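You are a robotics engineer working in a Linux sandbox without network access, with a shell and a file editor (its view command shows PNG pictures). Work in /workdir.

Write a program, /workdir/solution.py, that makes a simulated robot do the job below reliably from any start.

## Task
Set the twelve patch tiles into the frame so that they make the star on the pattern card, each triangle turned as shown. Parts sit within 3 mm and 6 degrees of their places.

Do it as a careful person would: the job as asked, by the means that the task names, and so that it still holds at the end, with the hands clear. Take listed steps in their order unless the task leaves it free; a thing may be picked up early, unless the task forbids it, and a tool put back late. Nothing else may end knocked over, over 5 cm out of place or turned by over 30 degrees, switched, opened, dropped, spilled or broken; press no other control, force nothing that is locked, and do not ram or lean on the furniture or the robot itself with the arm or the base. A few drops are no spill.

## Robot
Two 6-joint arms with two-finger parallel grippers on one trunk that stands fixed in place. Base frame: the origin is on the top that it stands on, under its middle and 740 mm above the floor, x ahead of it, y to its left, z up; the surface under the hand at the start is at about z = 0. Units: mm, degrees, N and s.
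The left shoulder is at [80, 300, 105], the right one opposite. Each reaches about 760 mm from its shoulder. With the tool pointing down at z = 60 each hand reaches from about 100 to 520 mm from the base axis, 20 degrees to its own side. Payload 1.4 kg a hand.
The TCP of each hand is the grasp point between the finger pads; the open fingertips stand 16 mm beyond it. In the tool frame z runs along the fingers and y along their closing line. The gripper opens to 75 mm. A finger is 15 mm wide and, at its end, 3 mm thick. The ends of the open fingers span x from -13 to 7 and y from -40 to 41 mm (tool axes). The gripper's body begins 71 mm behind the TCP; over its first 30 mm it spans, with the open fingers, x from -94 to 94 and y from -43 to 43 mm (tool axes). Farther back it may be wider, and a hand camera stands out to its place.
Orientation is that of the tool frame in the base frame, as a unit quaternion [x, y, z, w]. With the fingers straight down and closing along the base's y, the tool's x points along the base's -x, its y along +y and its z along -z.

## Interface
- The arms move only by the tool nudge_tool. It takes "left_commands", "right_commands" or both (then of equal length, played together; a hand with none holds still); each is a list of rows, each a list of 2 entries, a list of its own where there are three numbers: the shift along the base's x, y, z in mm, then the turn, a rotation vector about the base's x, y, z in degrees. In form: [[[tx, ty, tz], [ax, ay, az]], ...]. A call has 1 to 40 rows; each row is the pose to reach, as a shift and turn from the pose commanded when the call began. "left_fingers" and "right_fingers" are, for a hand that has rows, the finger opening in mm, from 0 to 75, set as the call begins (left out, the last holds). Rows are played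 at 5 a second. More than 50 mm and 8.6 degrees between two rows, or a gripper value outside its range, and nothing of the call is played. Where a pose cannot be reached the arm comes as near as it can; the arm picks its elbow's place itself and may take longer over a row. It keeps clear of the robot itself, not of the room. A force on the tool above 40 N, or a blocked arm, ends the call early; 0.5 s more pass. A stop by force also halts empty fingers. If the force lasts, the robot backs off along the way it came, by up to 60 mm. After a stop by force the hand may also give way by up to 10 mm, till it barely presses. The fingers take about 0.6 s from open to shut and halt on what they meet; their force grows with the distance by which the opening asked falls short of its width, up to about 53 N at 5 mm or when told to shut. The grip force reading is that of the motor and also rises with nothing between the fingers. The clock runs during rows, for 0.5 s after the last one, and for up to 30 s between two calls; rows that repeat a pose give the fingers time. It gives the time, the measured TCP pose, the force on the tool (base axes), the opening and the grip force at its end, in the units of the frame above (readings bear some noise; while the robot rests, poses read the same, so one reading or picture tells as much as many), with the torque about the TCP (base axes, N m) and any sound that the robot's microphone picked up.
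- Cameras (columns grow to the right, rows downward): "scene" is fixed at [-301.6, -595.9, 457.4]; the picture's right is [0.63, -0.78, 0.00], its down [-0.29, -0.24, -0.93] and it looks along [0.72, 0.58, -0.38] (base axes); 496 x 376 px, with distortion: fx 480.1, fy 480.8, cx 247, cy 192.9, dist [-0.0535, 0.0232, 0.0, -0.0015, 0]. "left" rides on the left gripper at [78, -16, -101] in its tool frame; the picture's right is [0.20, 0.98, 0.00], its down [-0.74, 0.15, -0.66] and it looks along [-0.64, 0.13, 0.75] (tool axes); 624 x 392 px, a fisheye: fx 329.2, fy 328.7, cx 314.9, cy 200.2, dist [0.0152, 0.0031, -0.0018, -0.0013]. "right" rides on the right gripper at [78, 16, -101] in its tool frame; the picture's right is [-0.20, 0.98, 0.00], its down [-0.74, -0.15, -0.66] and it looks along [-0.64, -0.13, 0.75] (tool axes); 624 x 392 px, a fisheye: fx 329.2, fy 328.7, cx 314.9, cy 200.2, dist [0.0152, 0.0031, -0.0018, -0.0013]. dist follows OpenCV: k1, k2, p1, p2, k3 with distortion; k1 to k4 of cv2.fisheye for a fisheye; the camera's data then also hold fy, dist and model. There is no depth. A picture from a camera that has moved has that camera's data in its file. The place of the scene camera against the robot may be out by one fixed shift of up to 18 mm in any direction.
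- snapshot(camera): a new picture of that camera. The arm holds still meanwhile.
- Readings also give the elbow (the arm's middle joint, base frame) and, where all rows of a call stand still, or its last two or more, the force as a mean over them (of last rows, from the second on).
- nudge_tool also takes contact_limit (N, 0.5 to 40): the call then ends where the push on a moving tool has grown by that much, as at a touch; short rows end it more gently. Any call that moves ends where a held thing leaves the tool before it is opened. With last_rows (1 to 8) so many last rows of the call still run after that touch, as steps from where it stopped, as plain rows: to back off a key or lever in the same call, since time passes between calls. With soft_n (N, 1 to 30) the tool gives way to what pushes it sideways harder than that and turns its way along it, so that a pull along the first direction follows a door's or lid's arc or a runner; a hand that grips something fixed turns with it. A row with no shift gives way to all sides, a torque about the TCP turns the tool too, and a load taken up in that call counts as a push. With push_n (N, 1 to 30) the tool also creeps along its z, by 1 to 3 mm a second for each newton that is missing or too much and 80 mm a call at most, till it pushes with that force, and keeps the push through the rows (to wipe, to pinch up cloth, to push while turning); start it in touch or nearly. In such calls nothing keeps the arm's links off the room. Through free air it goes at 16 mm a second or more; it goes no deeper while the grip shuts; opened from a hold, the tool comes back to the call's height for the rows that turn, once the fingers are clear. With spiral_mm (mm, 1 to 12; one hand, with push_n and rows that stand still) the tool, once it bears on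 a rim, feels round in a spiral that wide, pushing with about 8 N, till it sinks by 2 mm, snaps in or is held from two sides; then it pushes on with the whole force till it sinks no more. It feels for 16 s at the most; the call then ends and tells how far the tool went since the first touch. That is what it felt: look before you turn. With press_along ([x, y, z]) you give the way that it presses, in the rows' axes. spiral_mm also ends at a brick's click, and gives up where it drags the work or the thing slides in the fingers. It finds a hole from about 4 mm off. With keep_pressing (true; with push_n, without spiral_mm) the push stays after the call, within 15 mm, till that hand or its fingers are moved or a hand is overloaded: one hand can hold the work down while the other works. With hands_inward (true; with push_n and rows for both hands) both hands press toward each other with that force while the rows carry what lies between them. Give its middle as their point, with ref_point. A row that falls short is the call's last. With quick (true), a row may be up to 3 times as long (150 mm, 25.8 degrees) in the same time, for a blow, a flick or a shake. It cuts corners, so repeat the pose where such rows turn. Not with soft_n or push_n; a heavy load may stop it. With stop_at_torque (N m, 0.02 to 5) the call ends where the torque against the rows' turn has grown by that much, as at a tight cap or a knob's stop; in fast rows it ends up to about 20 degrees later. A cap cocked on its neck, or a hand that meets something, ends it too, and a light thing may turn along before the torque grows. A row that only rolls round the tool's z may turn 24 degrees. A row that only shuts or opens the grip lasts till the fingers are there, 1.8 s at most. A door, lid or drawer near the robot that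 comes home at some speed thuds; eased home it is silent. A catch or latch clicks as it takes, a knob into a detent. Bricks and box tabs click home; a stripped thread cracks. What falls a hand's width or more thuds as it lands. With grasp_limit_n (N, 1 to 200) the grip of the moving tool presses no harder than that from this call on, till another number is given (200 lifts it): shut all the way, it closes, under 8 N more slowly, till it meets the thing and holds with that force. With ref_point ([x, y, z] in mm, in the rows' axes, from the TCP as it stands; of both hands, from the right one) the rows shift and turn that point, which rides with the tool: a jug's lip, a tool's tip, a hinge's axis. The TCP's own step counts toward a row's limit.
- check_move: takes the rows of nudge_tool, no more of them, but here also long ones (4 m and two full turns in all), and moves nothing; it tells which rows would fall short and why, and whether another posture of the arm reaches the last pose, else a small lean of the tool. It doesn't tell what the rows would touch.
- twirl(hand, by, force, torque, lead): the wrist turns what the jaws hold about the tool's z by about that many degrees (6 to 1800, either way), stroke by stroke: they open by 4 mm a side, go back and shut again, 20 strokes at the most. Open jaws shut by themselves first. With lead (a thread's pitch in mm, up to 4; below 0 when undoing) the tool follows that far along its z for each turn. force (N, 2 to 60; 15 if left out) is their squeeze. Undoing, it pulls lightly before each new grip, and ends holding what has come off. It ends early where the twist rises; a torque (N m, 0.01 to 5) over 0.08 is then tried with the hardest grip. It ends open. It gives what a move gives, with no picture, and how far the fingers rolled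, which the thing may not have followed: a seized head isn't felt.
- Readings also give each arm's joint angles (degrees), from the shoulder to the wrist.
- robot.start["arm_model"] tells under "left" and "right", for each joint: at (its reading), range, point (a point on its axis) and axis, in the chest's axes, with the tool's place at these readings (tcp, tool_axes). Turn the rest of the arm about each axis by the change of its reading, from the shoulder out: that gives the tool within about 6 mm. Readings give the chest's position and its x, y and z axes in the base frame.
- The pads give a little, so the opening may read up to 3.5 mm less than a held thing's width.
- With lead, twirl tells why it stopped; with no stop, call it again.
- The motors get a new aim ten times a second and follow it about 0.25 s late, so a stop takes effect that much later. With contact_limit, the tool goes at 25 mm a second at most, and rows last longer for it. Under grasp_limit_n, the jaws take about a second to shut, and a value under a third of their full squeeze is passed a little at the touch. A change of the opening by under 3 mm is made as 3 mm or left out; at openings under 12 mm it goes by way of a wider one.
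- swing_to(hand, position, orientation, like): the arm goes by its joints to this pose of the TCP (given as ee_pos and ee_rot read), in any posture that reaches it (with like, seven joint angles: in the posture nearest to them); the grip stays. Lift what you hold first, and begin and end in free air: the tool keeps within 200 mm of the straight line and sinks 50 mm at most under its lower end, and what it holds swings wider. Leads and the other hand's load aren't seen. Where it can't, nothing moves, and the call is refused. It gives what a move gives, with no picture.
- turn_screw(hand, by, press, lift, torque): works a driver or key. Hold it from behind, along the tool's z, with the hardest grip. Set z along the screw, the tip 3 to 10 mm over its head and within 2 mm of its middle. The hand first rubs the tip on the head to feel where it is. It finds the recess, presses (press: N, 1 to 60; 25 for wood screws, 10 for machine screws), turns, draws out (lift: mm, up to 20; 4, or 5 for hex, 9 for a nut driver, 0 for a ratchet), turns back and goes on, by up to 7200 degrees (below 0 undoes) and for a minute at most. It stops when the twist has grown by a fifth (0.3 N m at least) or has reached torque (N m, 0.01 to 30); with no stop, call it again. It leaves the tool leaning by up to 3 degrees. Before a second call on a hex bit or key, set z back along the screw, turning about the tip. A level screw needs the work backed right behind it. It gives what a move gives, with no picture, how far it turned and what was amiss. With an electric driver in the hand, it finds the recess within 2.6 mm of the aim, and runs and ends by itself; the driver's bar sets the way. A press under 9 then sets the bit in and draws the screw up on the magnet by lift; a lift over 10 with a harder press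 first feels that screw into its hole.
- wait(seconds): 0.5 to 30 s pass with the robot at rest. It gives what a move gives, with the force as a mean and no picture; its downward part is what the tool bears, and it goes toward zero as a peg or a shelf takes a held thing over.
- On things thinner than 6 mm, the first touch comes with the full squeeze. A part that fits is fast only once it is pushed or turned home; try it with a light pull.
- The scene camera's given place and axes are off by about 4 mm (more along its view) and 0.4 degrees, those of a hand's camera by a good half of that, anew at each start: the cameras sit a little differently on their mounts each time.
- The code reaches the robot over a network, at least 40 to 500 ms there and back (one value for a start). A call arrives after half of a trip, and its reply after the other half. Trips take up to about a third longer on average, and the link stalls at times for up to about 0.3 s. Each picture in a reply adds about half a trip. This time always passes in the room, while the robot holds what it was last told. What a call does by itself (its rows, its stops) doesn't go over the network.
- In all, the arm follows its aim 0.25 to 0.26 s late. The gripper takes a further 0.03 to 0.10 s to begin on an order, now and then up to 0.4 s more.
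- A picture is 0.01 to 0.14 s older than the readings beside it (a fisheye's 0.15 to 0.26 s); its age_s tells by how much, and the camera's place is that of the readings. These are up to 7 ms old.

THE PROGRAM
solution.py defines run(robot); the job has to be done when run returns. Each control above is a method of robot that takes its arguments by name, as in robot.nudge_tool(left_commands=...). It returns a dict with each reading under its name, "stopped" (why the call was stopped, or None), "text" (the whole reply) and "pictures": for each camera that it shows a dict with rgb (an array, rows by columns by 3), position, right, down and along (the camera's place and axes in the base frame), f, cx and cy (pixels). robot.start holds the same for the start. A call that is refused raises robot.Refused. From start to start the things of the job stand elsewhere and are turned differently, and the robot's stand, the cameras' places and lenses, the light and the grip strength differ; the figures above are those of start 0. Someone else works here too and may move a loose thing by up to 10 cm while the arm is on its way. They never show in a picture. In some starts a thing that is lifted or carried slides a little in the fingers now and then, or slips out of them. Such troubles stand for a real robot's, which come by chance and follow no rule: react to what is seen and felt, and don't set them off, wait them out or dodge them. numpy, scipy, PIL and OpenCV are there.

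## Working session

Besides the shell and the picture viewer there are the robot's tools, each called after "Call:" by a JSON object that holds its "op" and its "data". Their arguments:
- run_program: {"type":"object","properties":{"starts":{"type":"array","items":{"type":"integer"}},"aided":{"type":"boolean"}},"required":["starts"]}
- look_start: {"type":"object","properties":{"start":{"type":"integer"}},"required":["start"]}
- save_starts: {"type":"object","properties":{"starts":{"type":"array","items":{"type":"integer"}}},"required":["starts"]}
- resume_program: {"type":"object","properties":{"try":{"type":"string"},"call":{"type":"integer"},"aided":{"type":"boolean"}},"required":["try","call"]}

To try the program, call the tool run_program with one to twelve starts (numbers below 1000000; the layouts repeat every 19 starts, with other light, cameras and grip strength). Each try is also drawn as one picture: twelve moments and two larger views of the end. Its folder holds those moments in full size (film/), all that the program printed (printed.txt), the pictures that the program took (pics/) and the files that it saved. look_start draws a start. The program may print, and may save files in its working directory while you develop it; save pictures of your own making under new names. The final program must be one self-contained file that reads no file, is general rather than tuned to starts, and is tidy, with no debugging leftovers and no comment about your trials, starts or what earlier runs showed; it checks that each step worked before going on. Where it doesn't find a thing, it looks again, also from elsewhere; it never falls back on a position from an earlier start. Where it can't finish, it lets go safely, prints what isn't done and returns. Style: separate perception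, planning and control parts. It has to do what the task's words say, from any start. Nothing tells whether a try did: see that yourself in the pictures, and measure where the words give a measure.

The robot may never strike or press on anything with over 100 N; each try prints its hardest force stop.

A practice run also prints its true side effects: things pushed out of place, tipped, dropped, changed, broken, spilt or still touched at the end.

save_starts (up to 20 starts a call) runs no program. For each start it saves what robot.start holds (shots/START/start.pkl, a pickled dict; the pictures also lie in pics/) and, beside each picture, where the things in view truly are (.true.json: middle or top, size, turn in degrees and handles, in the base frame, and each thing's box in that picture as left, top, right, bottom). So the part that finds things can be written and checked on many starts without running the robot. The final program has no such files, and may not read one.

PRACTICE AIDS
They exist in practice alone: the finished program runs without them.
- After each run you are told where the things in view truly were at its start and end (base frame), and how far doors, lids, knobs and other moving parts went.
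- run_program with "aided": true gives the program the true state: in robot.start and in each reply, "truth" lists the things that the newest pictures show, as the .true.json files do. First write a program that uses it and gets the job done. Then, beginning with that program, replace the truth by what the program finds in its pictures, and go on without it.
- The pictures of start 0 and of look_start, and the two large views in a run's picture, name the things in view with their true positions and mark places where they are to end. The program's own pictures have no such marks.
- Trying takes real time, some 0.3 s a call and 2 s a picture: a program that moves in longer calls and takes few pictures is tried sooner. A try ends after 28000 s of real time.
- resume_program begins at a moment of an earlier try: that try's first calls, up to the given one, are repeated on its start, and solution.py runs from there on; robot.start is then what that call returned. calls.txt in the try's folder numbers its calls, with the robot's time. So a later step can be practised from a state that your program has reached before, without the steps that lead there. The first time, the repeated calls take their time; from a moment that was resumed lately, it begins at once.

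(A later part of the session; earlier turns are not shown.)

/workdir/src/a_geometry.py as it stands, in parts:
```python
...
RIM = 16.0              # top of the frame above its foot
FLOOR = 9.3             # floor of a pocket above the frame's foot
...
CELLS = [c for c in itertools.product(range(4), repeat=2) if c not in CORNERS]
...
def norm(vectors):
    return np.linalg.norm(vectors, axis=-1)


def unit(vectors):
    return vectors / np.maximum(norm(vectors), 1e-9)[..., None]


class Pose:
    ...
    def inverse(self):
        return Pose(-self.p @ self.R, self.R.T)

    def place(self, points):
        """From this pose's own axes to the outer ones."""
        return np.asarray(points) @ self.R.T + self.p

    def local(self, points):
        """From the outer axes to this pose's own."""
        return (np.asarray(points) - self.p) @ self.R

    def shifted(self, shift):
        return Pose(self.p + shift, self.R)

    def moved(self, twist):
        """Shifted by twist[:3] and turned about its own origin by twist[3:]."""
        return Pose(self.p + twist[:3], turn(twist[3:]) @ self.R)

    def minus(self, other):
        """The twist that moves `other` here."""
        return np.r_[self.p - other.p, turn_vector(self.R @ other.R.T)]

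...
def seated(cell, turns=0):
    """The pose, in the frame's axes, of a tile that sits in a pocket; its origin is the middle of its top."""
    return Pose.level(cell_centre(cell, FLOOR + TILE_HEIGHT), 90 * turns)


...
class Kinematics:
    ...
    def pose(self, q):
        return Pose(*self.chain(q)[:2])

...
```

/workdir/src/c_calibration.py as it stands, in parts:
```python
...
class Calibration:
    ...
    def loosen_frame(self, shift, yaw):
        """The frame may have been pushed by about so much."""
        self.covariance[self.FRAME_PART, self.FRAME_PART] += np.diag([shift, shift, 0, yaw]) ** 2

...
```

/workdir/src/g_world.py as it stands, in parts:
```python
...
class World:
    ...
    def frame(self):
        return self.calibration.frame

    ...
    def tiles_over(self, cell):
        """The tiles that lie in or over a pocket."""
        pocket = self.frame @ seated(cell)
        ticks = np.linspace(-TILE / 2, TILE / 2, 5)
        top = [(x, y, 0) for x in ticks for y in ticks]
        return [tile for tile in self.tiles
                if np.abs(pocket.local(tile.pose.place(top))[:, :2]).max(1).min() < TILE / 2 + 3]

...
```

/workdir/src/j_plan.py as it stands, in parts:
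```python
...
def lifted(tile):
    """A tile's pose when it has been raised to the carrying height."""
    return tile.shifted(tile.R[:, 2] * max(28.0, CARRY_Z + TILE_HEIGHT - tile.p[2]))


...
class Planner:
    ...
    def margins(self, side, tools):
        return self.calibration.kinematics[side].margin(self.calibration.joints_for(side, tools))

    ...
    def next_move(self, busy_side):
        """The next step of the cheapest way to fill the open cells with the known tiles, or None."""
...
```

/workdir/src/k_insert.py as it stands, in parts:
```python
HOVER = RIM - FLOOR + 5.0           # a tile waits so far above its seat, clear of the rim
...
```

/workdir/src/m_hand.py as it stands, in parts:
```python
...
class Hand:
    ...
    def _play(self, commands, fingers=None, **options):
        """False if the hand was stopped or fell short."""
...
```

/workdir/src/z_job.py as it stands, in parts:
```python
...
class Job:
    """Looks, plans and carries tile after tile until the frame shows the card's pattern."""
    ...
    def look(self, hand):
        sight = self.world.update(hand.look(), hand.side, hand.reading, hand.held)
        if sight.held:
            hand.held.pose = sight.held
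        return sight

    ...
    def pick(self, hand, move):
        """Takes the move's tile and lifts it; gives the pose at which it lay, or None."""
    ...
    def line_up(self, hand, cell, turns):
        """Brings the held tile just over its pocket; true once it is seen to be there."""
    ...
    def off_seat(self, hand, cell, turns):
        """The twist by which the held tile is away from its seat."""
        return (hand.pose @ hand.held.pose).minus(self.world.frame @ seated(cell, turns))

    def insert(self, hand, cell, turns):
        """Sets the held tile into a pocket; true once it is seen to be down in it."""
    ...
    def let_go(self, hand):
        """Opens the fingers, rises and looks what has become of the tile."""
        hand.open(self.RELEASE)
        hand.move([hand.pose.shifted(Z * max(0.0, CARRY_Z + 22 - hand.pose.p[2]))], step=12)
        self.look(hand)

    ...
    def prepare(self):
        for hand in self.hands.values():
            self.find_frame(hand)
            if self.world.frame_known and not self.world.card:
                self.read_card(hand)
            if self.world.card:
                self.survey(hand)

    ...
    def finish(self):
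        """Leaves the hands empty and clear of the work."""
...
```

```bash
cd /workdir; cat src/j_plan.py src/e_tiles.py src/d_frame.py; cat dev/rec.py dev/build.sh dev/all.sh; ls dev runs
```

```text
# =============================================================================
# Planning
# =============================================================================

CARRY_Z = 52.0                      # nothing of the hand or its load goes lower on the way
GRASP_DEPTH = 10.0                  # of the fingertips below a tile's top
PITCHES = (0, 10, 18, 25, -15)      # leans of the tool with which a tile may be held
OPENINGS = (66, 60, 54)
FINGER_ENDS = np.array([(x, y, FINGER_TIP) for x in (-13, 7) for y in (-36, 36)])
HAND_CORNERS = np.array([*FINGER_ENDS, *itertools.product((-94, 94), (-43, 43), (-71, -101)),
                         *itertools.product((100,), (-40, 40), (-85, -125)),
                         *itertools.product((-55, 55), (-55, 55), (-190,))])


def grasp_pose(quarter, pitch):
    """The tool in the axes of a tile that it holds."""
    tool = pointing_down(0 * Z, 90 * quarter, pitch)
    tips = -Z * (GRASP_DEPTH - 10 * abs(np.sin(np.radians(pitch))))
    return tool.shifted(tips - tool.place([-2, 0, FINGER_TIP]))


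GRASPS = [[grasp_pose(quarter, pitch) for pitch in PITCHES] for quarter in range(4)]


def lifted(tile):
    """A tile's pose when it has been raised to the carrying height."""
    return tile.shifted(tile.R[:, 2] * max(28.0, CARRY_Z + TILE_HEIGHT - tile.p[2]))


def box_distance(points, pose, size):
    """From points to a box whose top has this pose; negative inside."""
    half = np.array(size) / 2
    out = np.abs(pose.local(points) + half * Z) - half
    return norm(np.maximum(out, 0)) + np.minimum(out.max(-1), 0)


@dataclass
class Move:
    """One hand takes a tile with a grasp and sets it into a pocket."""
    side: str
    tile: Tile
    grasp: Pose
    cell: tuple
    turns: int


class Planner:
    """Chooses which tile goes where with which hand and grasp, and the ways there."""
    NO_WAY = 1e3
    DETOUR = 30.0       # the cost of setting a tile down to take it anew

    def __init__(self, world):
        self.world, self.calibration = world, world.calibration
        self.sides = list(self.calibration.kinematics)
        self.shunned = []

    def shun(self, tool, cost):
        """A tool pose has given trouble."""
        self.shunned.append((tool, cost))

    def margins(self, side, tools):
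        return self.calibration.kinematics[side].margin(self.calibration.joints_for(side, tools))

    def finger_room(self, tool, tile, opening):
        """How far the open fingers stay from what lies around a tile."""
        points = tool.place([(x, sign * y, z) for x in (-14, -3, 8) for sign in (-1, 1)
                             for y in (TILE / 2 + 1, opening / 2 + 4.5) for z in (FINGER_TIP, 4, -10)])
        frame = self.world.frame
        others = [other.pose for other in self.world.tiles if other is not tile]
        others += [frame @ seated(cell) for cell in CORNERS]
        room = [box_distance(points, pose, (TILE, TILE, TILE_HEIGHT)).min() for pose in others
                if norm(pose.p - tool.p) < 110]
        if not over_frame(frame, tool.p):
            room.append(box_distance(points, frame.shifted(RIM * Z), (FRAME, FRAME, RIM)).min())
        return min(room, default=20.0)

    def opening_for(self, tool, tile):
        return next((width for width in OPENINGS if self.finger_room(tool, tile, width) > 3), OPENINGS[-1])

    def costs(self, pose, tile=None):
        """The cost of holding a tile at this pose, by hand, quarter and pitch."""
        tools = [at @ grasp for at in (pose, lifted(pose)) for row in GRASPS for grasp in row]
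        shape = (2, 4, len(PITCHES))
        corners = np.array([tool.place(HAND_CORNERS) for tool in tools])
        card_room = self.world.card.clearance(corners).min(1).reshape(shape).min(0)
        common = (np.array(PITCHES) / 14) ** 2 + np.where(card_room < 12, self.NO_WAY, 0.0)
        for index, tool in zip(np.ndindex(shape[1:]), tools):
            if tile:
                room = self.finger_room(tool, tile, OPENINGS[-1])
                common[index] += self.NO_WAY if room < -1.5 else 1.5 * max(0.0, 4 - room) ** 2
            common[index] += sum(cost for bad, cost in self.shunned
                                 if norm(tool.p - bad.p) < 15 and norm(tool.minus(bad)[3:]) < 5)
        costs = []
        for side in self.sides:
            axis = self.calibration.kinematics[side].points[0]
            margin = self.margins(side, tools).reshape(shape).min(0)
            cameras = np.array([tool.place(self.calibration.mounts[side].p) for tool in tools])
            base_room = norm((cameras - axis)[:, :2]).reshape(shape).min(0)
            across = -pose.p[1] * np.sign(axis[1])
            cost = common + 8 / np.maximum(margin, 1) + np.maximum(0, 110 - base_room) / 2 + max(0.0, across / 60)
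            costs.append(np.where((margin < 3) | (base_room < 84) | (across > 200), self.NO_WAY, cost))
        return np.array(costs)

    def next_move(self, busy_side):
        """The next step of the cheapest way to fill the open cells with the known tiles, or None."""
        world = self.world
        over = {cell: world.tiles_over(cell) for cell in CELLS}
        pockets = {cell: self.costs(world.frame @ seated(cell)) for cell in CELLS}
        pockets = {(cell, turns): np.roll(pockets[cell], -turns, 1) for cell in CELLS for turns in range(4)}
        steps = []
        for colour in COLOURS:
            tiles = [tile for tile in world.tiles if tile.colour == colour]
            goals = [(cell, turns) for cell, (wanted, turns) in world.card.pattern.items() if wanted == colour]
            if not tiles:
                continue
            routes = [[self._route(tile, pick, goal, pockets, over) for goal in goals]
                      for tile, pick in ((tile, self.costs(tile.pose, tile)) for tile in tiles)]
            pairs = zip(*linear_sum_assignment([[cost for cost, _ in row] for row in routes]))
            steps += [routes[i][j] for i, j in pairs]
        ready = [(cost, move) for cost, move in steps if move and all(t is move.tile for t in over[move.cell])]
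        return max(ready, key=lambda step: self._urgency(*step, busy_side))[1] if ready else None

    def _route(self, tile, pick, goal, pockets, over):
        """The cost of bringing a tile to a goal, if need be by way of another seat, and the first step."""
        if tile.seat == goal:
            return -self.DETOUR, None
        stops = [stop for stop in pockets if stop[0] == goal[0] or all(t is tile for t in over[stop[0]])]
        cost, stop = (pick + pockets[goal]).min(), goal
        if cost > self.DETOUR:
            cost, stop = min((cost, goal), *(((pick + pockets[stop]).min() + (pockets[stop] + pockets[goal]).min()
                                              + self.DETOUR, stop) for stop in stops))
        if cost >= self.NO_WAY:
            return self.NO_WAY, None
        side, quarter, pitch = np.unravel_index((pick + pockets[stop]).argmin(), pick.shape)
        return cost, Move(self.sides[side], tile, GRASPS[quarter][pitch], *stop)

    def _urgency(self, cost, move, busy_side):
        """Tiles astray on the frame come first, then the busy hand's, the far pockets before the near."""
        astray = over_frame(self.world.frame, move.tile.pose.p, 20) * (1000 + 10 * move.tile.pose.p[2])
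        detour = self.world.card.pattern[move.cell] != (move.tile.colour, move.turns)
        return astray + 200 * detour + 100 * (move.side == busy_side) + 10 * move.cell[0] - cost

    def way(self, side, start, goal, load):
        """Tool poses from start to goal that keep above the tiles and before the card; None if out of reach."""
        corners = HAND_CORNERS if load is None else np.vstack([HAND_CORNERS, load.place(TILE_CORNERS)])
        floor = max([CARRY_Z - 1] + [tile.pose.place(TILE_CORNERS)[:, 2].max() + 8 for tile in self.world.tiles])

        def cleared(tool):
            tool = tool.shifted(Z * max(0.0, floor - tool.place(corners)[:, 2].min()))
            room = self.world.card.clearance(tool.place(corners)).min() if self.world.card else np.inf
            return tool.shifted(-X * max(0.0, 12 - room))

        first, last = self.calibration.joints[side], self.calibration.joints_for(side, [goal])[0]
        if self.calibration.kinematics[side].margin(last) < 0.5:
            return None
        count = int(np.abs(last - first).max() / 4) + 1
        joints = first + np.linspace(0, 1, count + 1)[1:-1, None] * (last - first)
        return [cleared(tool) for tool in [start] + self.calibration.poses_at(side, joints)] + [goal]

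    def outlook(self, side, position, yaw, pitch=0):
        """A tool pose for a look: as asked, or leaning outward or lower as the arm needs it."""
        tools = [pointing_down(np.array(position) - sink * Z, yaw, pitch + lean)
                 for sink, lean in ((0, 0), (0, 8), (20, 0), (20, 8), (0, 16), (20, 16), (20, 24))]
        for tool, margin in zip(tools, self.margins(side, tools)):
            if margin > 2 and (not self.world.card or self.world.card.clearance(tool.place(HAND_CORNERS)).min() > 20):
                return tool
        return None


# =============================================================================
# Perception: tiles
# =============================================================================

COLOURS = ("blue", "red")
PRINT = 43.85           # side of the dark triangle
PAD_GIVE = 0.75         # a gripped tile is squashed to the opening's reading and this much more


@dataclass(eq=False)
class Tile:
    """The pose's origin is the middle of the top; the dark triangle has the corner (+x, +y)."""
    colour: str
    pose: Pose
    doubt: float = np.inf       # by about how much the sighting may be off
    seat: tuple = None          # the cell and the quarter turns, if it sits in a pocket


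def dark_print(rgb, colour):
    """Which of these picture colours are those of a dark triangle."""
    r, g, b = np.moveaxis(rgb, -1, 0)
    light = rgb.mean(-1) + 15
    if colour == "red":
        return r - np.maximum(g, b) > 0.62 * light
    return (b - r > 0.36 * light) & (g - r > 0.06 * light) & (b - g > 0.12 * light)


def inset(points):
    """How far points of a tile's top lie inside its dark triangle."""
    x, y = points[..., 0], points[..., 1]
    return np.minimum((x + y) / np.sqrt(2), TILE / 2 - np.maximum(x, y))


def find_triangles(area, colour):
    """Rough poses of the dark triangles on a map."""
    dark = dark_print(area.rgb, colour) & area.shown
    if dark.sum() * area.step ** 2 < 300:
        return []
    yaws, scores = np.arange(0, 360, 15), []
    for yaw in yaws:
        depth = inset(area.window(40, yaw))
        inside = depth > 0
        scores.append(area.match(dark, (inside - 1.0 * (depth > -8) * (depth < -1.5)) / inside.sum()))
    return area.peaks(scores, yaws, 0.45, 32)


def dark_edge(colour, middle, inward, half, count):
    """An edge of a dark triangle."""
    rise, level = (BLUER, 0.08) if colour == "blue" else (REDDER, 0.35)
    return Edges.line(middle, np.cross(Z, inward), half, count, inward, rise, level=level)


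def tile_edges(colour, eye, on_frame, with_foot):
    """A tile's edges in sight of an eye in the tile's axes."""
    ground = np.array([0.5, 0, -1.0]) if on_frame else -Y
    parts = [dark_edge(colour, 0 * Z, unit(X + Y), 26, 20)]
    for out in SIDES:
        along, beyond = np.cross(Z, out), eye @ out - TILE / 2
        bevel = BEVEL * (out if -beyond > eye[2] else Z)
        if out.sum() > 0:
            parts.append(dark_edge(colour, out * PRINT / 2 - bevel, -out, 17, 14))
        elif colour == "red" or beyond < 0:
            rise = -YELLOWER if colour == "red" else ground
            parts.append(Edges.line(out * OUTLINE / 2 - bevel, along, 17, 14, out, rise, 0.5))
        if with_foot and beyond > 0.2 * eye[2]:
            parts.append(Edges.line(out * OUTLINE / 2 - Z * (TILE_HEIGHT - BEVEL), along, 17, 10, out, ground, 0.5))
    return Edges.join(parts)


def looks_like_tile(view, pose, colour):
    """The share of the top that is in sight; 0 if its colours are not a tile's."""
    ticks = np.linspace(-19, 19, 12)
    points = np.array([(x, y, 0) for x in ticks for y in ticks if x + y > 4])
    mirrored = -points[:, [1, 0, 2]]
    (dark, dark_shown), (light, light_shown) = view.colours(pose.place(points)), view.colours(pose.place(mirrored))
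    pairs = dark_shown & light_shown & (points.sum(1) < 15)
    if dark_shown.mean() < 0.5 or light_shown.mean() < 0.25 or pairs.sum() < 5:
        return 0.0
    right = (dark_print(dark[dark_shown], colour).mean() > 0.55 and dark_print(light[light_shown], colour).mean() < 0.15
             and np.median(light[pairs, 1] / (dark[pairs, 1] + 1)) > 1.3)
    return right * (dark_shown.mean() + light_shown.mean()) / 2


def fit_tile(view, colour, start, on_frame, with_foot, reaches):
    """The fit of a lying tile near `start`, in the camera's axes, or None."""
    fit = fit_edges(view, lambda pose, _: tile_edges(colour, pose.inverse().p, on_frame, with_foot),
                    start, start, spread(start.R, (8, 8, 10), (8, 8, 10)), reaches)
    sound = fit.matched >= 32 and fit.share > 0.72 and looks_like_tile(view, fit.pose, colour) > 0.6
    return fit if sound else None


def find_tiles(view, camera, frame):
    """The tiles that lie in sight, in the base's axes."""
    ahead = camera.p + 150 * camera.R[:, 2]
    area = Map(view, camera.inverse() @ Pose([ahead[0], ahead[1], BOARD_Z + TILE_HEIGHT + 5]), 300, 2.5)
    tiles = []
    for colour in COLOURS:
        for rough in find_triangles(area, colour):
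            on_frame = over_frame(frame, camera.place(rough.p))
            fit = fit_tile(view, colour, rough, on_frame, False, (9, 6, 4, 2.5, 2))
            if fit and not on_frame:
                fit = fit_tile(view, colour, fit.pose, False, True, (4, 2.5, 2)) or fit
            if fit and norm(fit.pose.p) < 380:
                tiles.append(Tile(colour, camera @ fit.pose, min(np.sqrt(np.trace(fit.covariance[:3, :3])), 10.0)))
    return tiles


def find_held_tile(view, held, on_frame):
    """The pose, in the camera's axes, of the tile between the fingers, or None.

    The tile can slide and turn only in the plane of the pads, and they squash it a little.
    """
    view, back = view.unmasked(), view.mount.inverse()
    prior, covariance = back @ held.pose, spread(back.R, (6, 1, 6), (0.5, 8, 0.5))
    squash = 1 - np.abs(held.pose.R[1]) * (1 - (view.opening + PAD_GIVE) / TILE)

    def model(pose, _):
        edges = tile_edges(held.colour, pose.inverse().p, on_frame, True)
        return replace(edges, points=edges.points * squash)

    starts = [prior] + [Pose(rough.p, prior.R) for rough in find_triangles(Map(view, prior, 40, 2.0), held.colour)]
    fits = [fit_edges(view, model, start, prior, covariance, reaches)
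            for start in starts for reaches in ((5, 4, 2.5, 2), (14, 9, 6, 4, 2.5, 2))]
    best = max(fits, key=lambda fit: fit.matched)
    return best.pose if best.matched >= 42 and looks_like_tile(view, best.pose, held.colour) > 0.6 else None


def plainly_gone(view, tile, camera, others):
    """Whether the picture shows a tile's place without its dark triangle."""
    ticks = np.linspace(-16, 16, 7)
    points = tile.pose.place([(x, y, 0) for x in ticks for y in ticks if x + y > 4])
    rgb, shown = view.colours(camera.local(points))
    shown &= ~behind_tiles(points, camera.p, others)
    near = norm(tile.pose.p - camera.p) < 300 and unit(tile.pose.local(camera.p))[2] > 0.5
    return near and shown.mean() > 0.9 and dark_print(rgb, tile.colour).mean() < 0.2


# =============================================================================
# Perception: the frame
# =============================================================================

CORNER_TOP = FLOOR + TILE_HEIGHT - BEVEL    # height of the outline of the plain corner patches


def frame_edges(eye, empty_cells, tiles, fine):
    """The frame's edges in sight of an eye; `eye` and `tiles` are in the frame's axes."""
    parts = []
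    for out in SIDES:
        along, beyond = np.cross(Z, out), eye @ out - FRAME / 2
        parts.append(Edges.line(out * FRAME / 2 + Z * RIM * (beyond < 0), along, FRAME / 2 - 5, 50, out, -YELLOWER,
                                1.0 if beyond < 0 else 0.4))
        if fine and beyond > 25:
            parts.append(Edges.line(out * FRAME / 2 + Z * RIM, along, FRAME / 2 - 5, 50, out, -BRIGHTER))
        for cell in CORNERS:
            if (eye - cell_centre(cell)) @ out < TILE / 2 - 3:
                parts.append(Edges.line(cell_centre(cell, CORNER_TOP) + out * OUTLINE / 2, along, 18, 8, out, -BLUER))
            elif not fine:
                parts.append(Edges.line(cell_centre(cell, RIM) + out * TILE / 2, along, 18, 8, out, -BLUER, 0.5))
        if fine:
            parts += [Edges.line(cell_centre(cell, RIM) + out * POCKET / 2, along, 19, 8, out, BRIGHTER)
                      for cell in empty_cells]
    edges = Edges.join(parts)
    corners = [seated(cell) for cell in CORNERS]
    on_top = edges.points[:, 2] > RIM
    return edges.where(~behind_tiles(edges.points, eye, tiles) & (on_top | ~behind_tiles(edges.points, eye, corners)))


def fit_frame(view, expected, covariance, empty_cells, tiles):
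    """Finds the frame near where it is expected; `tiles` are in the camera's axes."""
    def model(pose, reach):
        back = pose.inverse()
        return frame_edges(back.p, empty_cells, [back @ tile for tile in tiles], fine=reach < 10)

    return fit_edges(view, model, expected, expected, covariance, (35, 25, 15, 8, 5, 3, 2))


def find_frames(view, camera):
    """Rough poses, in the camera's axes, of pale squares of the frame's size on the purple board."""
    area = Map(view, camera.inverse() @ Pose([camera.p[0] + 150, camera.p[1], BOARD_Z + RIM]), 480, 6)
    board = area.rgb[..., 1] < 0.435 * (area.rgb[..., 0] + area.rgb[..., 2])
    yaws, scores = np.arange(-45, 45, 5), []
    for yaw in yaws:
        out = np.abs(area.window(230, yaw)).max(-1) - FRAME / 2
        around, inside = (out > 0) & (out < 25), out < 0
        scores.append(area.match(board, around / around.sum() - 2 * inside / inside.sum()))
    return area.peaks(scores, yaws, 0.15, 40)[:4]




# ---- development recorder ----
import pickle as _pickle, traceback as _tb
np.set_printoptions(suppress=True,linewidth=200,precision=2)
def _slim(o):
    if not o.get('pictures'):return o
    return {**o,'pictures':{c:{k:v for k,v in p.items() if k!='rgb'} for c,p in o['pictures'].items()}}
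class _Rec:
    def __init__(s,robot):
        s._r=robot;s.start=robot.start;s.Refused=robot.Refused;s.log=[('start',{},_slim(robot.start))];s.last=robot.start
    def __getattr__(s,n):
        f=getattr(s._r,n)
        def g(**k):
            try:o=f(**k)
            except s.Refused as e:
                s.log.append((n,k,{'refused':str(e)}));print('REFUSED',n,e);raise
            s.log.append((n,k,_slim(o)));s.last=o
            if o.get('stopped') or (n=='nudge_tool' and 'out of reach' in o['text']):print('  [call %d]'%(len(s.log)-1),str(o.get('stopped'))[:90],[l[-100:] for l in o['text'].split('\n') if 'reach' in l])
            return o
        return g
_run=run
def run(robot):
    global REC
    REC=r=_Rec(robot)
    try:_run(r)
    except Exception:print(_tb.format_exc())
    finally:_pickle.dump(r.log,open('log.pkl','wb'))
#!/bin/bash
# usage: build.sh [extra files]; "final" builds without recorder
cd /workdir
if [ "$1" = final ]; then cat src/[a-z]_*.py > solution.py
elif [ -z "$1" ]; then cat src/[a-z]_*.py dev/rec.py > solution.py
else cat src/[a-y]_*.py "$@" dev/rec.py > solution.py; fi
python3 -m py_compile solution.py && wc -l solution.py
#!/bin/bash
# all.sh RUN : traces every start of a run, two at a time
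cd /workdir; export OMP_NUM_THREADS=1 OPENBLAS_NUM_THREADS=1
ls -d runs/$(printf %03d $1)_start* | sed 's/.*start//' | xargs -P2 -I{} python3 dev/dump.py $1 {} >/dev/null
dev:
all.sh
arm0.py
build.sh
cam.py
dump.py
e3.py
e4.py
ed.py
fit0.py
kin.py
load.py
mont.py
poses0.pkl
rec.py
ref.py
replay.py
smoke.py
t1.py
t10.py
t11.py
t12.py
t13.py
t14.py
t15.py
t16.py
t17.py
t18.py
t19.py
t2.py
t20.py
t21.py
t22.py
t23.py
t24.py
t3.py
t4.py
t5.py
t6.py
t7.py
t8.py
t9.py
templates.pkl
tex.py

runs:
002_start1
003_start0
004_start0
005_start0
006_start0
006_start1
006_start2
006_start3
006_start4
006_start5
007_start0
007_start3
008_start3
008_start6
008_start7
008_start8
```

```bash
cd /workdir; cat dev/dump.py dev/replay.py dev/smoke.py; cat dev/e4.py | head -80; head -120 /tmp/trace_8_7.txt
```

```text
"""dump.py RUN START : replays and stores every look's context in /tmp/looks_RUN_START.pkl"""
import sys,pickle,numpy as np
sys.path.insert(0,'/workdir/dev')
from replay import *
run,start=int(sys.argv[1]),sys.argv[2]
d=folder(run,start);R=Fake(d);M=program(d);out=[]
T=lambda p:None if p is None else (p.p.copy(),p.R.copy())
def before(job,hand):
    c=job.world.calibration
    return dict(mount=T(c.mount(hand.side)),held=hand.held and (hand.held.colour,T(hand.held.pose)),opening=hand.opening,tiles_before=[(t.colour,T(t.pose),t.seat) for t in job.world.tiles])
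def after(r,b,job,hand):
    pic=R.L[R.i][2]['pictures'][hand.side]
    b.update(i=R.i,file=R.files[R.i],side=hand.side,pic=pic,camera=T(hand.camera),tool=T(hand.pose),reading=T(hand.reading),wframe=T(job.world.frame),frame=T(job.world.frame if r.shows_frame else None),sheld=T(r.held and hand.pose@r.held),
      seen=[(t.colour,T(t.pose),t.seat) for t in r.tiles],force=np.array(R.last[hand.side+'_contact_force']),command=T(hand.command))
    out.append(b)
wrap_method(M.Job,'look',after,before)
trace(M,R,open('/tmp/trace_%s_%s.txt'%(run,start),'w'))
try:M.run(R)
except End:pass
pickle.dump(out,open('/tmp/looks_%s_%s.pkl'%(run,start),'wb'))
"""replay.py RUN START [first last] : re-runs the try's own program on its recorded replies, with a trace"""
import sys,glob,pickle,cv2,numpy as np,os,types,time
np.set_printoptions(suppress=True,linewidth=220,precision=1)
class End(Exception):pass
def folder(run,start):return glob.glob('/workdir/runs/%03d_start%s'%(run,start))[0]
def load_log(d):
    L=pickle.load(open(d+'/log.pkl','rb'));P=sorted((f for f in glob.glob(d+'/pics/*.png') if not os.path.basename(f).startswith('000_')),key=lambda f:int(os.path.basename(f).split('_')[0]))
    it=iter(P);files={i:next(it) for i,(n,k,o) in enumerate(L) if n=='snapshot'}
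    return L,files
class Fake:
    class Refused(Exception):pass
    def __init__(s,d):s.L,s.files=load_log(d);s.i=0;s.start=s.L[0][2];s.stop=None
    def __getattr__(s,n):
        def g(**k):
            s.i+=1
            if s.i>=len(s.L) or (s.stop and s.i>s.stop):raise End
            m,kk,o=s.L[s.i]
            if m!=n:print('DIVERGED at',s.i,m,n);raise End
            if 'refused' in o:raise s.Refused(o['refused'])
            if n=='snapshot':
                c=k['camera'];o={**o,'pictures':{c:{**o['pictures'][c],'rgb':cv2.imread(s.files[s.i])[...,::-1]}}}
            elif 'clock' in o and 'left_ee_pos' in o:s.last=o
            return o
        return g
def program(d,current=False):
    src=''.join(open(f).read() for f in sorted(glob.glob('/workdir/src/[a-z]_*.py'))) if current else open(d+'/solution.py').read().split('# ---- development recorder')[0]
    M=types.ModuleType('sol');sys.modules['sol']=M;exec(compile(src,'sol','exec'),M.__dict__);return M
def wrap_method(C,name,after,before=None):
    f=getattr(C,name)
    def g(*a,**k):
        b=before(*a,**k) if before else None
        r=f(*a,**k);after(r,b,*a,**k);return r
    setattr(C,name,g)
def trace(M,R,out):
    P=lambda *a:print('%4d'%R.i,*a,file=out)
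    S={}
    def w(C,n,after,before=None):
        if hasattr(C,n):wrap_method(C,n,after,before)
    w(M,'fit_frame',lambda r,b,*a:S.setdefault('ff',[]).append('%d/%d'%(r.matched,r.in_sight)))
    w(M.Calibration,'surprise',lambda r,b,*a:S.setdefault('ff',[]).append('s%.1f'%r))
    def looked(r,b,job,hand):
        W=job.world;x='';f=getattr(r,'shows_frame',None) or bool(getattr(r,'frame',None))
        if hand.held:
            l=W.frame.inverse()@hand.pose@hand.held.pose;c=min(M.CELLS,key=lambda c:M.norm(l.p[:2]-M.cell_centre(c)[:2]))
            x=('held'+str(hand.held.pose.p) if r.held else 'held None')+' rel'+str(l.minus(M.seated(c,round(l.yaw/90))))
        P('    look',hand.side[0],os.path.basename(R.files[R.i])[:-4],hand.pose.p,'frame',f,*S.pop('ff',[]),'seen',len(r.tiles),'known',len(W.tiles),'open',len(W.open_cells()) if W.card else '',x,'F',np.array(R.last[hand.side+'_contact_force']))
    w(M.Job,'look',looked)
    w(M.Job,'carry',lambda *a:None,lambda job,m:P('MOVE',m.side,m.tile.colour,m.tile.pose.p,'yaw %.0f tilt %.1f'%(m.tile.pose.yaw,m.tile.pose.tilt),m.tile.seat,'->',m.cell,m.turns,'pitch %.0f'%np.degrees(np.arcsin(np.hypot(*m.grasp.R[:2,2])))))
    for n in('pick','line_up','insert','close_on','inspect','sight_tile','find_frame'):
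        w(M.Job,n,lambda r,b,*a,n=n:(n not in('sight_tile','close_on','line_up') or not r) and P('  '+n,bool(r)))
    for n in('put_back','survey','read_card'):w(M.Job,n,lambda *a,**k:None,lambda *a,n=n,**k:P('  '+n))
    w(M.Job,'travel',lambda r,b,job,hand,goal,*a,**k:r or P('  travel failed',goal and goal.p))
    w(M.Hand,'can_follow',lambda r,*a:r or P('  cannot follow'))
    w(M.Hand,'shut',lambda r,b,h:P('    shut',h.opening))
if __name__=='__main__':
    d=folder(int(sys.argv[1]),sys.argv[2]);R=Fake(d);M=program(d);out=open('/tmp/trace_%s_%s.txt'%(sys.argv[1],sys.argv[2]),'w');trace(M,R,out)
    if len(sys.argv)>3:R.stop=int(sys.argv[3])
    try:M.run(R)
    except End:pass
"""runs the current program on an old try's replies until it diverges: catches plain errors"""
import sys;sys.path.insert(0,'/workdir/dev')
from replay import *
d=folder(int(sys.argv[1]),sys.argv[2]);R=Fake(d);M=program(d,True);trace(M,R,sys.stdout);R.stop=int(sys.argv[3])
try:M.run(R)
except End:pass
def run(robot):
    H=('left','right');st=robot.start
    kin={h:Kinematics(st,h) for h in H};cal=Calibration(kin,{h:read_mount(st,h) for h in H})
    def down(p,yaw,pitch=0):return Pose(p,turn(yaw*Z)@turn(-pitch*Y)@TOOL_DOWN)
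    known=False
    def see(a):
        nonlocal known
        v=a.look()
        if not known:
            for rough in find_frames(v,a.camera):
                f=fit_frame(v,rough,spread(rough.R,(30,30,15),(5,5,8)),CELLS,[]);print('cand',(a.camera@rough).p,f.matched,f.share)
                if f.share>.7 and f.matched>200:
                    P=a.camera@f.pose;cal.set_frame(Pose.level([*P.p[:2],BOARD_Z],P.yaw));cal.learn(a.side,a.reading,f);known=True;break
        else:
            ex,cov=cal.expect_frame(a.side,a.reading);f=fit_frame(v,ex,cov,CELLS,[]);b=a.pose
            if f.share>.7 and f.matched>120:cal.learn(a.side,a.reading,f)
            print(len(robot.log)-1,a.side,f.matched,round(f.share,2),'lag',a.command.minus(a.reading),'err',a.pose.minus(a.reading),'innov',a.pose.minus(b)[:3])
        return v
    for h,sg in(('left',1),('right',-1)):
        a=Hand(robot,h,cal)
        a.move([down([330,sg*280,125],0)],fingers=0)
        a.move([down([250,sg*150,130],-sg*30)]);see(a)
        a.move([down([330,sg*150,110],-sg*80)]);see(a)
        a.move([down([330,sg*220,150],0,40)]);v=see(a);c=read_card(v,a.camera,cal.frame);print(c and (c.pose.p,c.pattern))
        for az,r,pitch in((-30,290,0),(20,300,0),(25,190,-15),(-30,190,-15)):
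            a.move([down([60+r*np.cos(np.radians(az)),sg*(300+r*np.sin(np.radians(az))),125],sg*az,pitch)]);see(a)
        if h=='left' and abs(st['left_ee_pos'][0]-398.9)<.06:
            for r in(90,105,120,135,150,170):
                for pitch in(-20,-10,0,10,20):
                    for yaw in(0,30,60,90,110):
                        P=down([60+r,300,75],yaw,pitch);rows=[q.minus(a.command).reshape(2,3).tolist() for q in(P,P.shifted(-44*Z))]
                        o=robot.check_move(left_commands=rows)
            print(o)
        a.move([down([300,sg*340,120],0)])
   2     look l 002_left [252.4 150.6 122.7] frame True 185/199 seen 0 known 0 open   F [ 1.7 -0.6  0.8]
   4     look l 005_left [318.1 136.6 124. ] frame True 467/478 s1.9 seen 0 known 0 open   F [-1.3  0.8 -2.1]
   4   find_frame True
   4   read_card
   6   survey
   8     look l 010_left [325.  178.1 115.4] frame True 486/504 s1.4 seen 2 known 2 open 12  F [-2.6  1.1 -1.6]
  10     look l 013_left [339.8 373.9 115.9] frame False 0/0 seen 2 known 2 open 12  F [1.  1.2 0.7]
  12     look l 015_left [253.8 352.3 114.8] frame False 33/33 seen 4 known 4 open 12  F [4.1 0.8 0.7]
  14     look l 018_left [222.5 185.8 113.6] frame True 416/434 s1.8 seen 4 known 5 open 12  F [-0.7  0.7 -0.7]
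  17     look r 022_right [ 258.4 -142.   123.7] frame True 468/514 s1.7 seen 4 known 9 open 12  F [1.1 0.9 0.7]
  19     look r 024_right [ 318.5 -137.7  123.4] frame True 490/515 s1.0 seen 1 known 9 open 12  F [-1.4 -1.3 -1.6]
  19   find_frame True
  19   survey
  21     look r 027_right [ 322.7 -177.3  115.9] frame True 472/502 s1.7 seen 4 known 9 open 12  F [-1.   0.2 -0.7]
  23     look r 029_right [ 339.8 -374.1  115.2] frame False 15/15 seen 4 known 9 open 12  F [-0.3  0.8  0.1]
  25     look r 032_right [ 254.3 -353.3  114.4] frame False 43/91 seen 4 known 10 open 12  F [ 2.5 -0.1  0.6]
  27     look r 034_right [ 225.  -185.3  115. ] frame True 369/400 s1.7 seen 6 known 11 open 12  F [3.3 1.2 0.9]
  27   survey
  29     look r 037_right [ 320.3 -177.1  116.3] frame True 472/502 s1.9 seen 4 known 11 open 12  F [-1.9 -0.6 -0.2]
  31     look r 039_right [ 340.6 -375.   113.9] frame False 15/15 seen 4 known 11 open 12  F [-2.4  0.5  0. ]
  33     look r 042_right [ 253.3 -351.6  114. ] frame False 41/92 seen 4 known 11 open 12  F [1.3 0.6 1.1]
  35     look r 044_right [ 224.8 -186.1  116.1] frame True 374/400 s1.5 seen 6 known 11 open 12  F [-1.7 -1.   0. ]
  37     look r 047_right [277.6 -40.8 113.4] frame True 461/466 s1.6 seen 3 known 11 open 12  F [ 0.7 -0.3  0.3]
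  39     look r 049_right [ 413.3 -235.7  115.7] frame True 131/138 s2.0 seen 3 known 11 open 12  F [3.  0.  0.6]
  41     look r 052_right [ 355.9 -469.9  115.6] frame False 0/0 seen 2 known 11 open 12  F [-1.7  1.6 -0.5]
  43     look r 055_right [161.  -83.6 113.3] frame True 443/461 s1.5 seen 1 known 11 open 12  F [0.6 1.9 0.7]
  45     look r 058_right [ 205.8 -477.2  115.8] frame False 0/0 seen 1 known 11 open 12  F [-1.2  2.8 -0.8]
  47     look r 060_right [ 220.4 -271.9  114.3] frame True 431/463 s2.1 seen 3 known 11 open 12  F [ 0.6 -0.7 -0.9]
  47   survey
  50     look l 064_left [323.4 177.1 116.4] frame True 498/513 s0.9 seen 2 known 11 open 12  F [-2.3  0.6 -1. ]
  52     look l 067_left [338.4 375.5 113.7] frame False 0/0 seen 2 known 11 open 12  F [-0.1 -0.5 -0.8]
  54     look l 069_left [254.7 351.3 114.6] frame False 34/37 seen 4 known 11 open 12  F [2.2 1.2 0.4]
  56     look l 072_left [223.6 185.6 115.1] frame True 406/418 s1.3 seen 4 known 11 open 12  F [ 0.6 -0.5  0.7]
  58     look l 074_left [279.3  41.  114.4] frame True 483/484 s1.6 seen 2 known 11 open 12  F [-1.4  2.9 -0.9]
  60     look l 077_left [411.9 238.2 115.9] frame True 111/112 s2.3 seen 2 known 12 open 12  F [ 0.4 -0.9  0.5]
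  60 MOVE left blue [354.6 157.1  27.6] yaw 8 tilt 0.7 None -> (3, 2) 1 pitch 10
  63     look l 080_left [355.5 162.3  77. ] frame True 405/428 s1.5 seen 2 known 12 open 12  F [ 2.2 -0.4  0.7]
  65     look l 083_left [353.6 162.   36.9] frame True 253/282 s0.6 seen 2 known 12 open 12  F [-0.1  0.8  1.9]
  67     shut 43.2
  68   pick True
  70     look l 089_left [387.9  16.4  78.9] frame True 216/217 s1.1 seen 0 known 11 open 12 held[-3.3  0.2  7. ] rel[ 0.8  1.  35.8 -0.6 -0.1  0.3] F [-2.   2.1 -1.2]
  72     look l 091_left [386.9  16.   54.3] frame True 220/220 s0.6 seen 0 known 11 open 12 held[-3.1  0.1  6.8] rel[-0.5  0.6 11.5  0.1  0.3  0.2] F [ 0.7  0.6 -0.2]
  74     look l 093_left [389.5  12.5  49.9] frame True 211/212 s2.2 seen 0 known 11 open 12 held[-3.3  0.1  7. ] rel[ 2.5 -2.8  7.1 -1.  -1.3  0.2] F [-2.2  3.1 11. ]
  76     look l 096_left [386.8  13.9  74.9] frame True 219/219 s1.9 seen 0 known 11 open 12 held[-3.4  0.1  7.1] rel[-0.1 -1.3 31.9  0.4 -0.1 -0. ] F [ 1.8 -0.7  0.3]
  78     look l 098_left [385.7  14.9  54.1] frame True 213/219 s1.7 seen 0 known 11 open 12 held[-3.2  0.1  6.8] rel[-1.4 -0.4 11.3  0.6  0.1  0. ] F [ 3.7 -3.1  1.4]
  80     look l 100_left [388.   13.1  49.4] frame True 206/206 s1.7 seen 0 known 11 open 12 held[-3.2  0.   6.8] rel[ 0.9 -2.3  6.7 -1.4 -0.4  0. ] F [-3.2  2.7  8.4]
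  82     look l 103_left [387.9  15.2  76.8] frame True 219/219 s1.0 seen 0 known 11 open 12 held[-3.2  0.1  6.8] rel[ 1.  -0.1 34.  -0.5 -0.2  0.2] F [ 0.5 -1.2  1.2]
  84     look l 105_left [386.6  16.5  55.4] frame True 219/220 s1.3 seen 0 known 11 open 12 held[-3.2  0.   6.8] rel[-0.2  1.2 12.6  0.4  0.2  0.1] F [ 3.3 -1.4  2. ]
  86     look l 107_left [388.7  13.5  49.6] frame True 203/207 s1.6 seen 0 known 11 open 12 held[-3.3  0.   6.8] rel[ 2.1 -2.3  7.  -0.6 -1.3 -0.5] F [-2.4  1.9 11.8]
  86   insert False
  86   put_back
  91     look l 113_left [353.2 163.2  73.4] frame True 395/423 s0.9 seen 2 known 12 open 12  F [ 0.   0.4 -0.9]
  91 MOVE left blue [375.  309.5  25.6] yaw -167 tilt 0.2 None -> (3, 2) 1 pitch 10
  94     look l 117_left [370.3 307.7  78.4] frame False 0/16 seen 1 known 12 open 12  F [-2.3 -1.1 -2.5]
  94   sight_tile False
  94   pick False
  94 MOVE left blue [397.2 247.1  26.1] yaw -168 tilt 0.6 None -> (3, 2) 1 pitch 10
  97     look l 120_left [393.  245.4  79.3] frame False 23/32 seen 1 known 12 open 12  F [-2.3  1.1 -0.4]
  99     look l 122_left [392.5 245.   33.9] frame False 30/30 seen 1 known 12 open 12  F [-0.1  0.6  1. ]
 100     shut 43.2
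 101   pick True
 103     look l 127_left [391.4  19.4  79.6] frame True 340/367 s1.2 seen 0 known 11 open 12 held[-3.6 -0.3  6.9] rel[ 0.3 -1.4 36.8 -1.4 -0.5  0.1] F [-3.3  2.5 -2. ]
 105     look l 129_left [390.7  21.8  54.3] frame True 314/344 s0.6 seen 0 known 11 open 12 held[-3.4 -0.3  6.8] rel[-0.5  1.3 11.5  0.2  0.3 -0.3] F [ 0.4 -1.3  0.6]
 107     look l 132_left [388.6  17.6  49.8] frame True 318/348 s2.6 seen 0 known 11 open 12 held[-3.4 -0.3  6.6] rel[-3.  -3.   7.3 -1.6  0.4 -0.3] F [ 0.7 -2.7 15.1]
 109     look l 134_left [392.4  20.5  75. ] frame True 335/369 s2.1 seen 0 known 11 open 12 held[-3.5 -0.3  6.9] rel[ 0.9 -0.  32.1  0.2 -0.1  0. ] F [-3.1  3.1 -0.5]
 111     look l 136_left [390.4  22.   52.8] frame True 307/341 s1.4 seen 0 known 11 open 12 held[-3.4 -0.3  6.7] rel[-1.   1.8  9.9  0.7  0.2  0.1] F [-4.1  4.4 -1.6]
 113     look l 138_left [391.2  19.8  54.6] frame True 316/349 s2.1 seen 0 known 11 open 12 held[-3.3 -0.3  6.8] rel[-0.3 -0.6 11.8  0.1  0.2  0.1] F [-0.1 -0.9 -0.9]
 115     look l 140_left [392.9  18.1  50.1] frame True 305/334 s2.2 seen 0 known 11 open 12 held[-3.3 -0.3  6.7] rel[ 1.9 -2.6  7.4 -1.7 -1.   0.2] F [-2.6  2.7  8.6]
 117     look l 143_left [391.2  20.   76.2] frame True 344/372 s1.1 seen 0 known 11 open 12 held[-3.4 -0.3  6.8] rel[ 0.3 -0.6 33.4 -0.1 -0.2  0.3] F [ 1.5 -1.1  0.7]
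 119     look l 145_left [390.4  21.5  54.2] frame True 310/342 s0.8 seen 0 known 11 open 12 held[-3.4 -0.3  6.8] rel[-0.5  1.  11.3  0.1 -0.3  0.1] F [ 1.9 -2.3  0.4]
 121     look l 147_left [393.2  17.3  49.9] frame True 308/337 s2.5 seen 0 known 11 open 12 held[-3.3 -0.3  6.7] rel[ 2.1 -3.   7.2 -1.4 -0.6 -0.3] F [-2.9  2.4 10.3]
 121   insert False
 121   put_back
 126     look l 153_left [393.5 244.8  73.9] frame False 23/33 seen 1 known 12 open 12  F [-0.1  0.5 -0.7]
 126 MOVE left blue [283.2 282.9  28.4] yaw -144 tilt 0.7 None -> (3, 2) 1 pitch 0
 129     look l 156_left [282.5 283.1  78. ] frame False 15/21 seen 3 known 12 open 12  F [-1.2 -0.6  0. ]
 131     look l 158_left [280.1 283.1  33. ] frame False 0/0 seen 3 known 12 open 12  F [ 1.9 -0.9  0.9]
 132     shut 43.2
 133   pick True
 135     look l 163_left [390.9  17.7  77.7] frame True 353/370 s0.7 seen 0 known 11 open 12 held[-3.2 -0.4  5.3] rel[-0.4 -1.5 35.9 -1.7 -0.  -0.4] F [-3.8  2.8 -1.6]
 137     look l 165_left [391.6  19.9  53.5] frame True 296/309 s1.4 seen 0 known 11 open 12 held[-3.4 -0.1  6.2] rel[ 0.8  0.7 10.6  1.5  0.3  0.1] F [0.2 0.2 0.8]
 139     look l 167_left [390.3  18.8  52.4] frame True 300/315 s1.6 seen 0 known 11 open 12 held[-3.3 -0.2  5.9] rel[-0.7 -0.3  9.9  0.4  0.3 -0. ] F [ 0.2 -0.8 -1.3]
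 141     look l 170_left [392.6  16.9  49.6] frame True 300/317 s1.7 seen 0 known 11 open 12 held[-3.1 -0.4  5.2] rel[ 1.4 -2.5  7.9 -3.  -1.5 -0.2] F [-2.3  2.5  8.4]
 143     look l 172_left [392.   20.7  76. ] frame True 339/357 s1.8 seen 0 known 11 open 12 held[-3.3 -0.4  5.6] rel[ 0.9  1.4 33.8 -0.9 -0.4 -0.2] F [-2.8  2.4 -1.6]
 145     look l 174_left [390.6  19.4  54. ] frame True 300/311 s0.9 seen 0 known 11 open 12 held[-3.1 -0.3  5.5] rel[-0.5  0.6 11.8  1.2  0.1  0.1] F [-2.3  2.5 -0.4]
 147     look l 176_left [392.3  16.5  50. ] frame True 293/307 s2.4 seen 0 known 11 open 12 held[-3.  -0.4  5.2] rel[ 1.  -3.2  8.2 -1.4 -0.9  0. ] F [-1.   1.6 12.1]
 149     look l 178_left [391.8  18.7  74.4] frame True 343/362 s1.7 seen 0 known 11 open 12 held[-3.1 -0.4  5.4] rel[ 0.2 -0.9 32.3 -0.   0.   0. ] F [-2.8  2.1 -1.4]
 151     look l 181_left [391.2  20.2  53.4] frame True 299/311 s0.7 seen 0 known 11 open 12 held[-3.1 -0.4  5.4] rel[-0.3  0.7 11.3  0.3  0.2  0. ] F [-3.   2.4 -0.3]
 153     look l 183_left [393.6  17.7  50.1] frame True 293/306 s1.9 seen 0 known 11 open 12 held[-3.2 -0.4  5.6] rel[ 2.3 -1.9  8.  -1.2 -1.   0.1] F [-1.7  2.4  9.8]
 153   insert False
 153   put_back
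 158     look l 189_left [280.  281.8  74.3] frame False 15/21 seen 4 known 12 open 12  F [-0.3  1.1 -0.7]
 158 MOVE left blue [227.1 182.5  26.4] yaw -80 tilt 0.5 None -> (2, 3) 3 pitch 0
 161     look l 192_left [225.8 184.9  75.8] frame True 167/176 s1.4 seen 3 known 12 open 12  F [-1.4  1.2 -0.8]
 163     look l 194_left [226.5 186.3  34.6] frame False 53/62 seen 2 known 12 open 12  F [ 0.  -0.1  1.1]
 164     shut 43.2
 165   pick True
 167     look l 199_left [330.7  77.4  79. ] frame True 408/419 s1.1 seen 0 known 11 open 12 held[-1.7 -0.1  5.9] rel[ 0.9  0.6 36.5 -0.3  0.   0.6] F [-2.   2.9 -1. ]
 169     look l 201_left [329.   77.8  54.4] frame True 363/376 s0.6 seen 0 known 11 open 12 held[-1.9 -0.1  6.1] rel[-0.9  0.8 11.7 -0.2  0.2  0.1] F [ 0.8 -1.2 -0.3]
 171     look l 203_left [331.5  75.3  50.1] frame True 374/378 s2.3 seen 0 known 11 open 12 held[-1.9 -0.1  6. ] rel[ 1.9 -1.9  7.5 -1.4 -1.1 -0.1] F [-0.8  0.3 15.8]
 173     look l 205_left [331.1  75.4  75. ] frame True 406/413 s1.9 seen 0 known 11 open 12 held[-2.  -0.1  6.2] rel[ 1.4 -1.6 32.1  0.1 -0.2  0. ] F [-0.6  0.2  1. ]
 175     look l 207_left [329.1  77.5  55.5] frame True 373/379 s1.5 seen 0 known 11 open 12 held[-2.  -0.1  6.3] rel[-0.7  0.4 12.5  0.3  0.1 -0.1] F [-0.1  0.2 -0.2]
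 177     look l 209_left [326.6  74.7  50.2] frame True 373/383 s2.5 seen 0 known 11 open 12 held[-2.1 -0.1  6.2] rel[-3.7 -2.8  7.4 -0.1  0.6  0. ] F [ 0.4 -4.4 20.4]
 179     look l 212_left [328.9  77.1  73.8] frame True 401/412 s2.0 seen 0 known 11 open 12 held[-2.2 -0.   6.4] rel[-1.3 -0.5 30.9 -0.4  0.6 -0.4] F [ 1.  -2.1  0.4]
 181     look l 214_left [330.6  79.   55.9] frame True 363/372 s1.0 seen 0 known 11 open 12 held[-2.  -0.1  6.2] rel[ 0.6  1.6 13.1  0.2 -0.3  0. ] F [-0.7  0.  -0.2]
 183     look l 216_left [328.9  75.8  49.5] frame True 376/386 s2.1 seen 0 known 11 open 12 held[-2.   0.   6.2] rel[-1.3 -1.9  6.7 -1.9  0.2 -0.4] F [ 0.8 -1.3 17.3]
 183   insert False
 183   put_back
 188     look l 221_left [225.  188.2  71.6] frame True 118/123 s1.5 seen 4 known 12 open 12  F [-0.6  1.  -1.6]
 188 MOVE left blue [395.1 246.8  28. ] yaw -167 tilt 0.7 None -> (2, 3) 3 pitch 0
 191     look l 225_left [395.7 249.3  80. ] frame True 252/266 s2.0 seen 2 known 12 open 12  F [-2.4  1.8 -1.5]
 193     look l 227_left [394.9 248.3  34.3] frame True 199/219 s1.2 seen 2 known 12 open 12  F [ 0.6 -1.   0.8]
 195     shut 43.2
 196   pick True
 198     look l 232_left [329.1  76.8  78.1] frame True 289/289 s1.2 seen 2 known 11 open 12 held[-2.5 -0.1  4.9] rel[ 1.9  1.6 36.6  0.2 -1.   0. ] F [-2.6  1.9 -0.2]
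 200     look l 234_left [327.5  74.9  54.2] frame True 245/251 s1.0 seen 2 known 11 open 12 held[-2.4 -0.1  4.8] rel[ 0.1 -0.2 12.8  0.2 -0.6  0.3] F [-0.7  0.2  1.2]
 202     look l 237_left [327.3  74.1  41.8] frame True 229/233 s0.8 seen 1 known 11 open 12 held[-2.7 -0.1  5.1] rel[ 0.  -1.2  0.1  0.1 -0.3  0.2] F [-0.3  1.   5.5]
 202   insert True
 205     look l 240_left [326.9  73.2  70.9] frame True 299/320 s1.3 seen 3 known 12 open 11  F [-0.4  0.1 -0.7]
 205 MOVE left red [455.  301.3  26.5] yaw -54 tilt 15.9 None -> (2, 2) 3 pitch 18
```

```bash
cd /workdir; cat > dev/e5.py <<'EOF'


def big_dip(seat, tool, off=3.5, dip=7.0):
    toward = seat.R @ np.sign(seat.local(tool.place(100 * X)) * [1, 1, 0] + 1e-6 * (X + Y))
    axis = unit(np.cross(Z, toward))
    rim = RIM - FLOOR
    steps = ((-off, HOVER, dip), (-off, rim + 0.8, dip), (0, rim + 0.5, dip), (off, rim, dip), (off, rim, dip),
             (off, rim-2, dip*.6), (off*.7, 1, dip*.3), (0.5, -1.5, 0), (0, -1.5, 0))
    return [seat.moved(np.r_[toward * shift + height * Z, axis * dip]) for shift, height, dip in steps]


def run(robot):
    job = Job(robot)
    job.prepare()
    W = job.world
    rng = np.random.default_rng(1)
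    def state(hand, cell, turns):
        W.calibration.loosen_frame(0.5, 0.15)
        job.look(hand)
        m = job.off_seat(hand, cell, turns)
        ok = m[2] < 3.5 and norm(m[:2]) < 3
        return ok, '%s %s F%s' % ('IN ' if ok else 'rim', np.round(m, 1), np.round(robot.last[hand.side + '_contact_force']))
    for side in ('left', 'right'):
        hand = job.hands[side]
        job.planner.sides = list(job.hands)
        for _ in range(4):
            move = job.planner.next_move(side)
            if job.pick(hand if move.side == side else job.hands[move.side], move): break
        hand = job.hands[move.side]
        cells = [c for c in CELLS if not W.tiles_over(c) and job.planner.margins(hand.side, [W.frame @ seated(c, move.turns) @ move.grasp, lifted(W.frame @ seated(c, move.turns)) @ move.grasp]).min() > 5
                 and hand.sign * (W.frame @ seated(c)).p[1] > -90]
        for n in range(18):
            cell, turns = cells[rng.integers(len(cells))], move.turns
            if not job.line_up(hand, cell, turns):
                print('line_up failed'); continue
            f0 = W.frame
            seat = W.frame @ seated(cell, turns)
            kind = 'AAB'[n % 3]
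            print(hand.side, kind, cell, 'hover', np.round(job.off_seat(hand, cell, turns), 1), end=' -> ')
            inv = hand.held.pose.inverse()
            if kind == 'B':
                hand.move([p @ inv for p in big_dip(seat, hand.pose)], step=2, touching=True)
            else:
                hand.move([seat.shifted(-0.5 * Z) @ inv], step=3, touching=True)
            ok, txt = state(hand, cell, turns)
            print(txt, 'frame', np.round(W.frame.minus(f0)[[0, 1, 5]], 1))
            if not ok:
                t0 = robot.last['clock']
                hand._play([hand.command] * 2, push_n=8, spiral_mm=4, press_along=[0, 0, -1])
                text = robot.last['text'].split('\n')[0][:200]
                dt = robot.last['clock'] - t0
                hand.command = hand.reading.shifted(-3 * Z)
                ok, txt = state(hand, cell, turns)
                print('      spiral %.1fs' % dt, txt, 'frame', np.round(W.frame.minus(f0)[[0, 1, 5]], 1), text if n < 6 else '')
            if not hand.grips_tile: break
            hand.move([hand.pose.shifted(35 * Z)], step=10)
        if hand.grips_tile:
            job.insert(hand, move.cell, move.turns)
        job.let_go(hand)
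    job.finish()
EOF
dev/build.sh src/z_job.py dev/e5.py
```

```text
1592 solution.py
```

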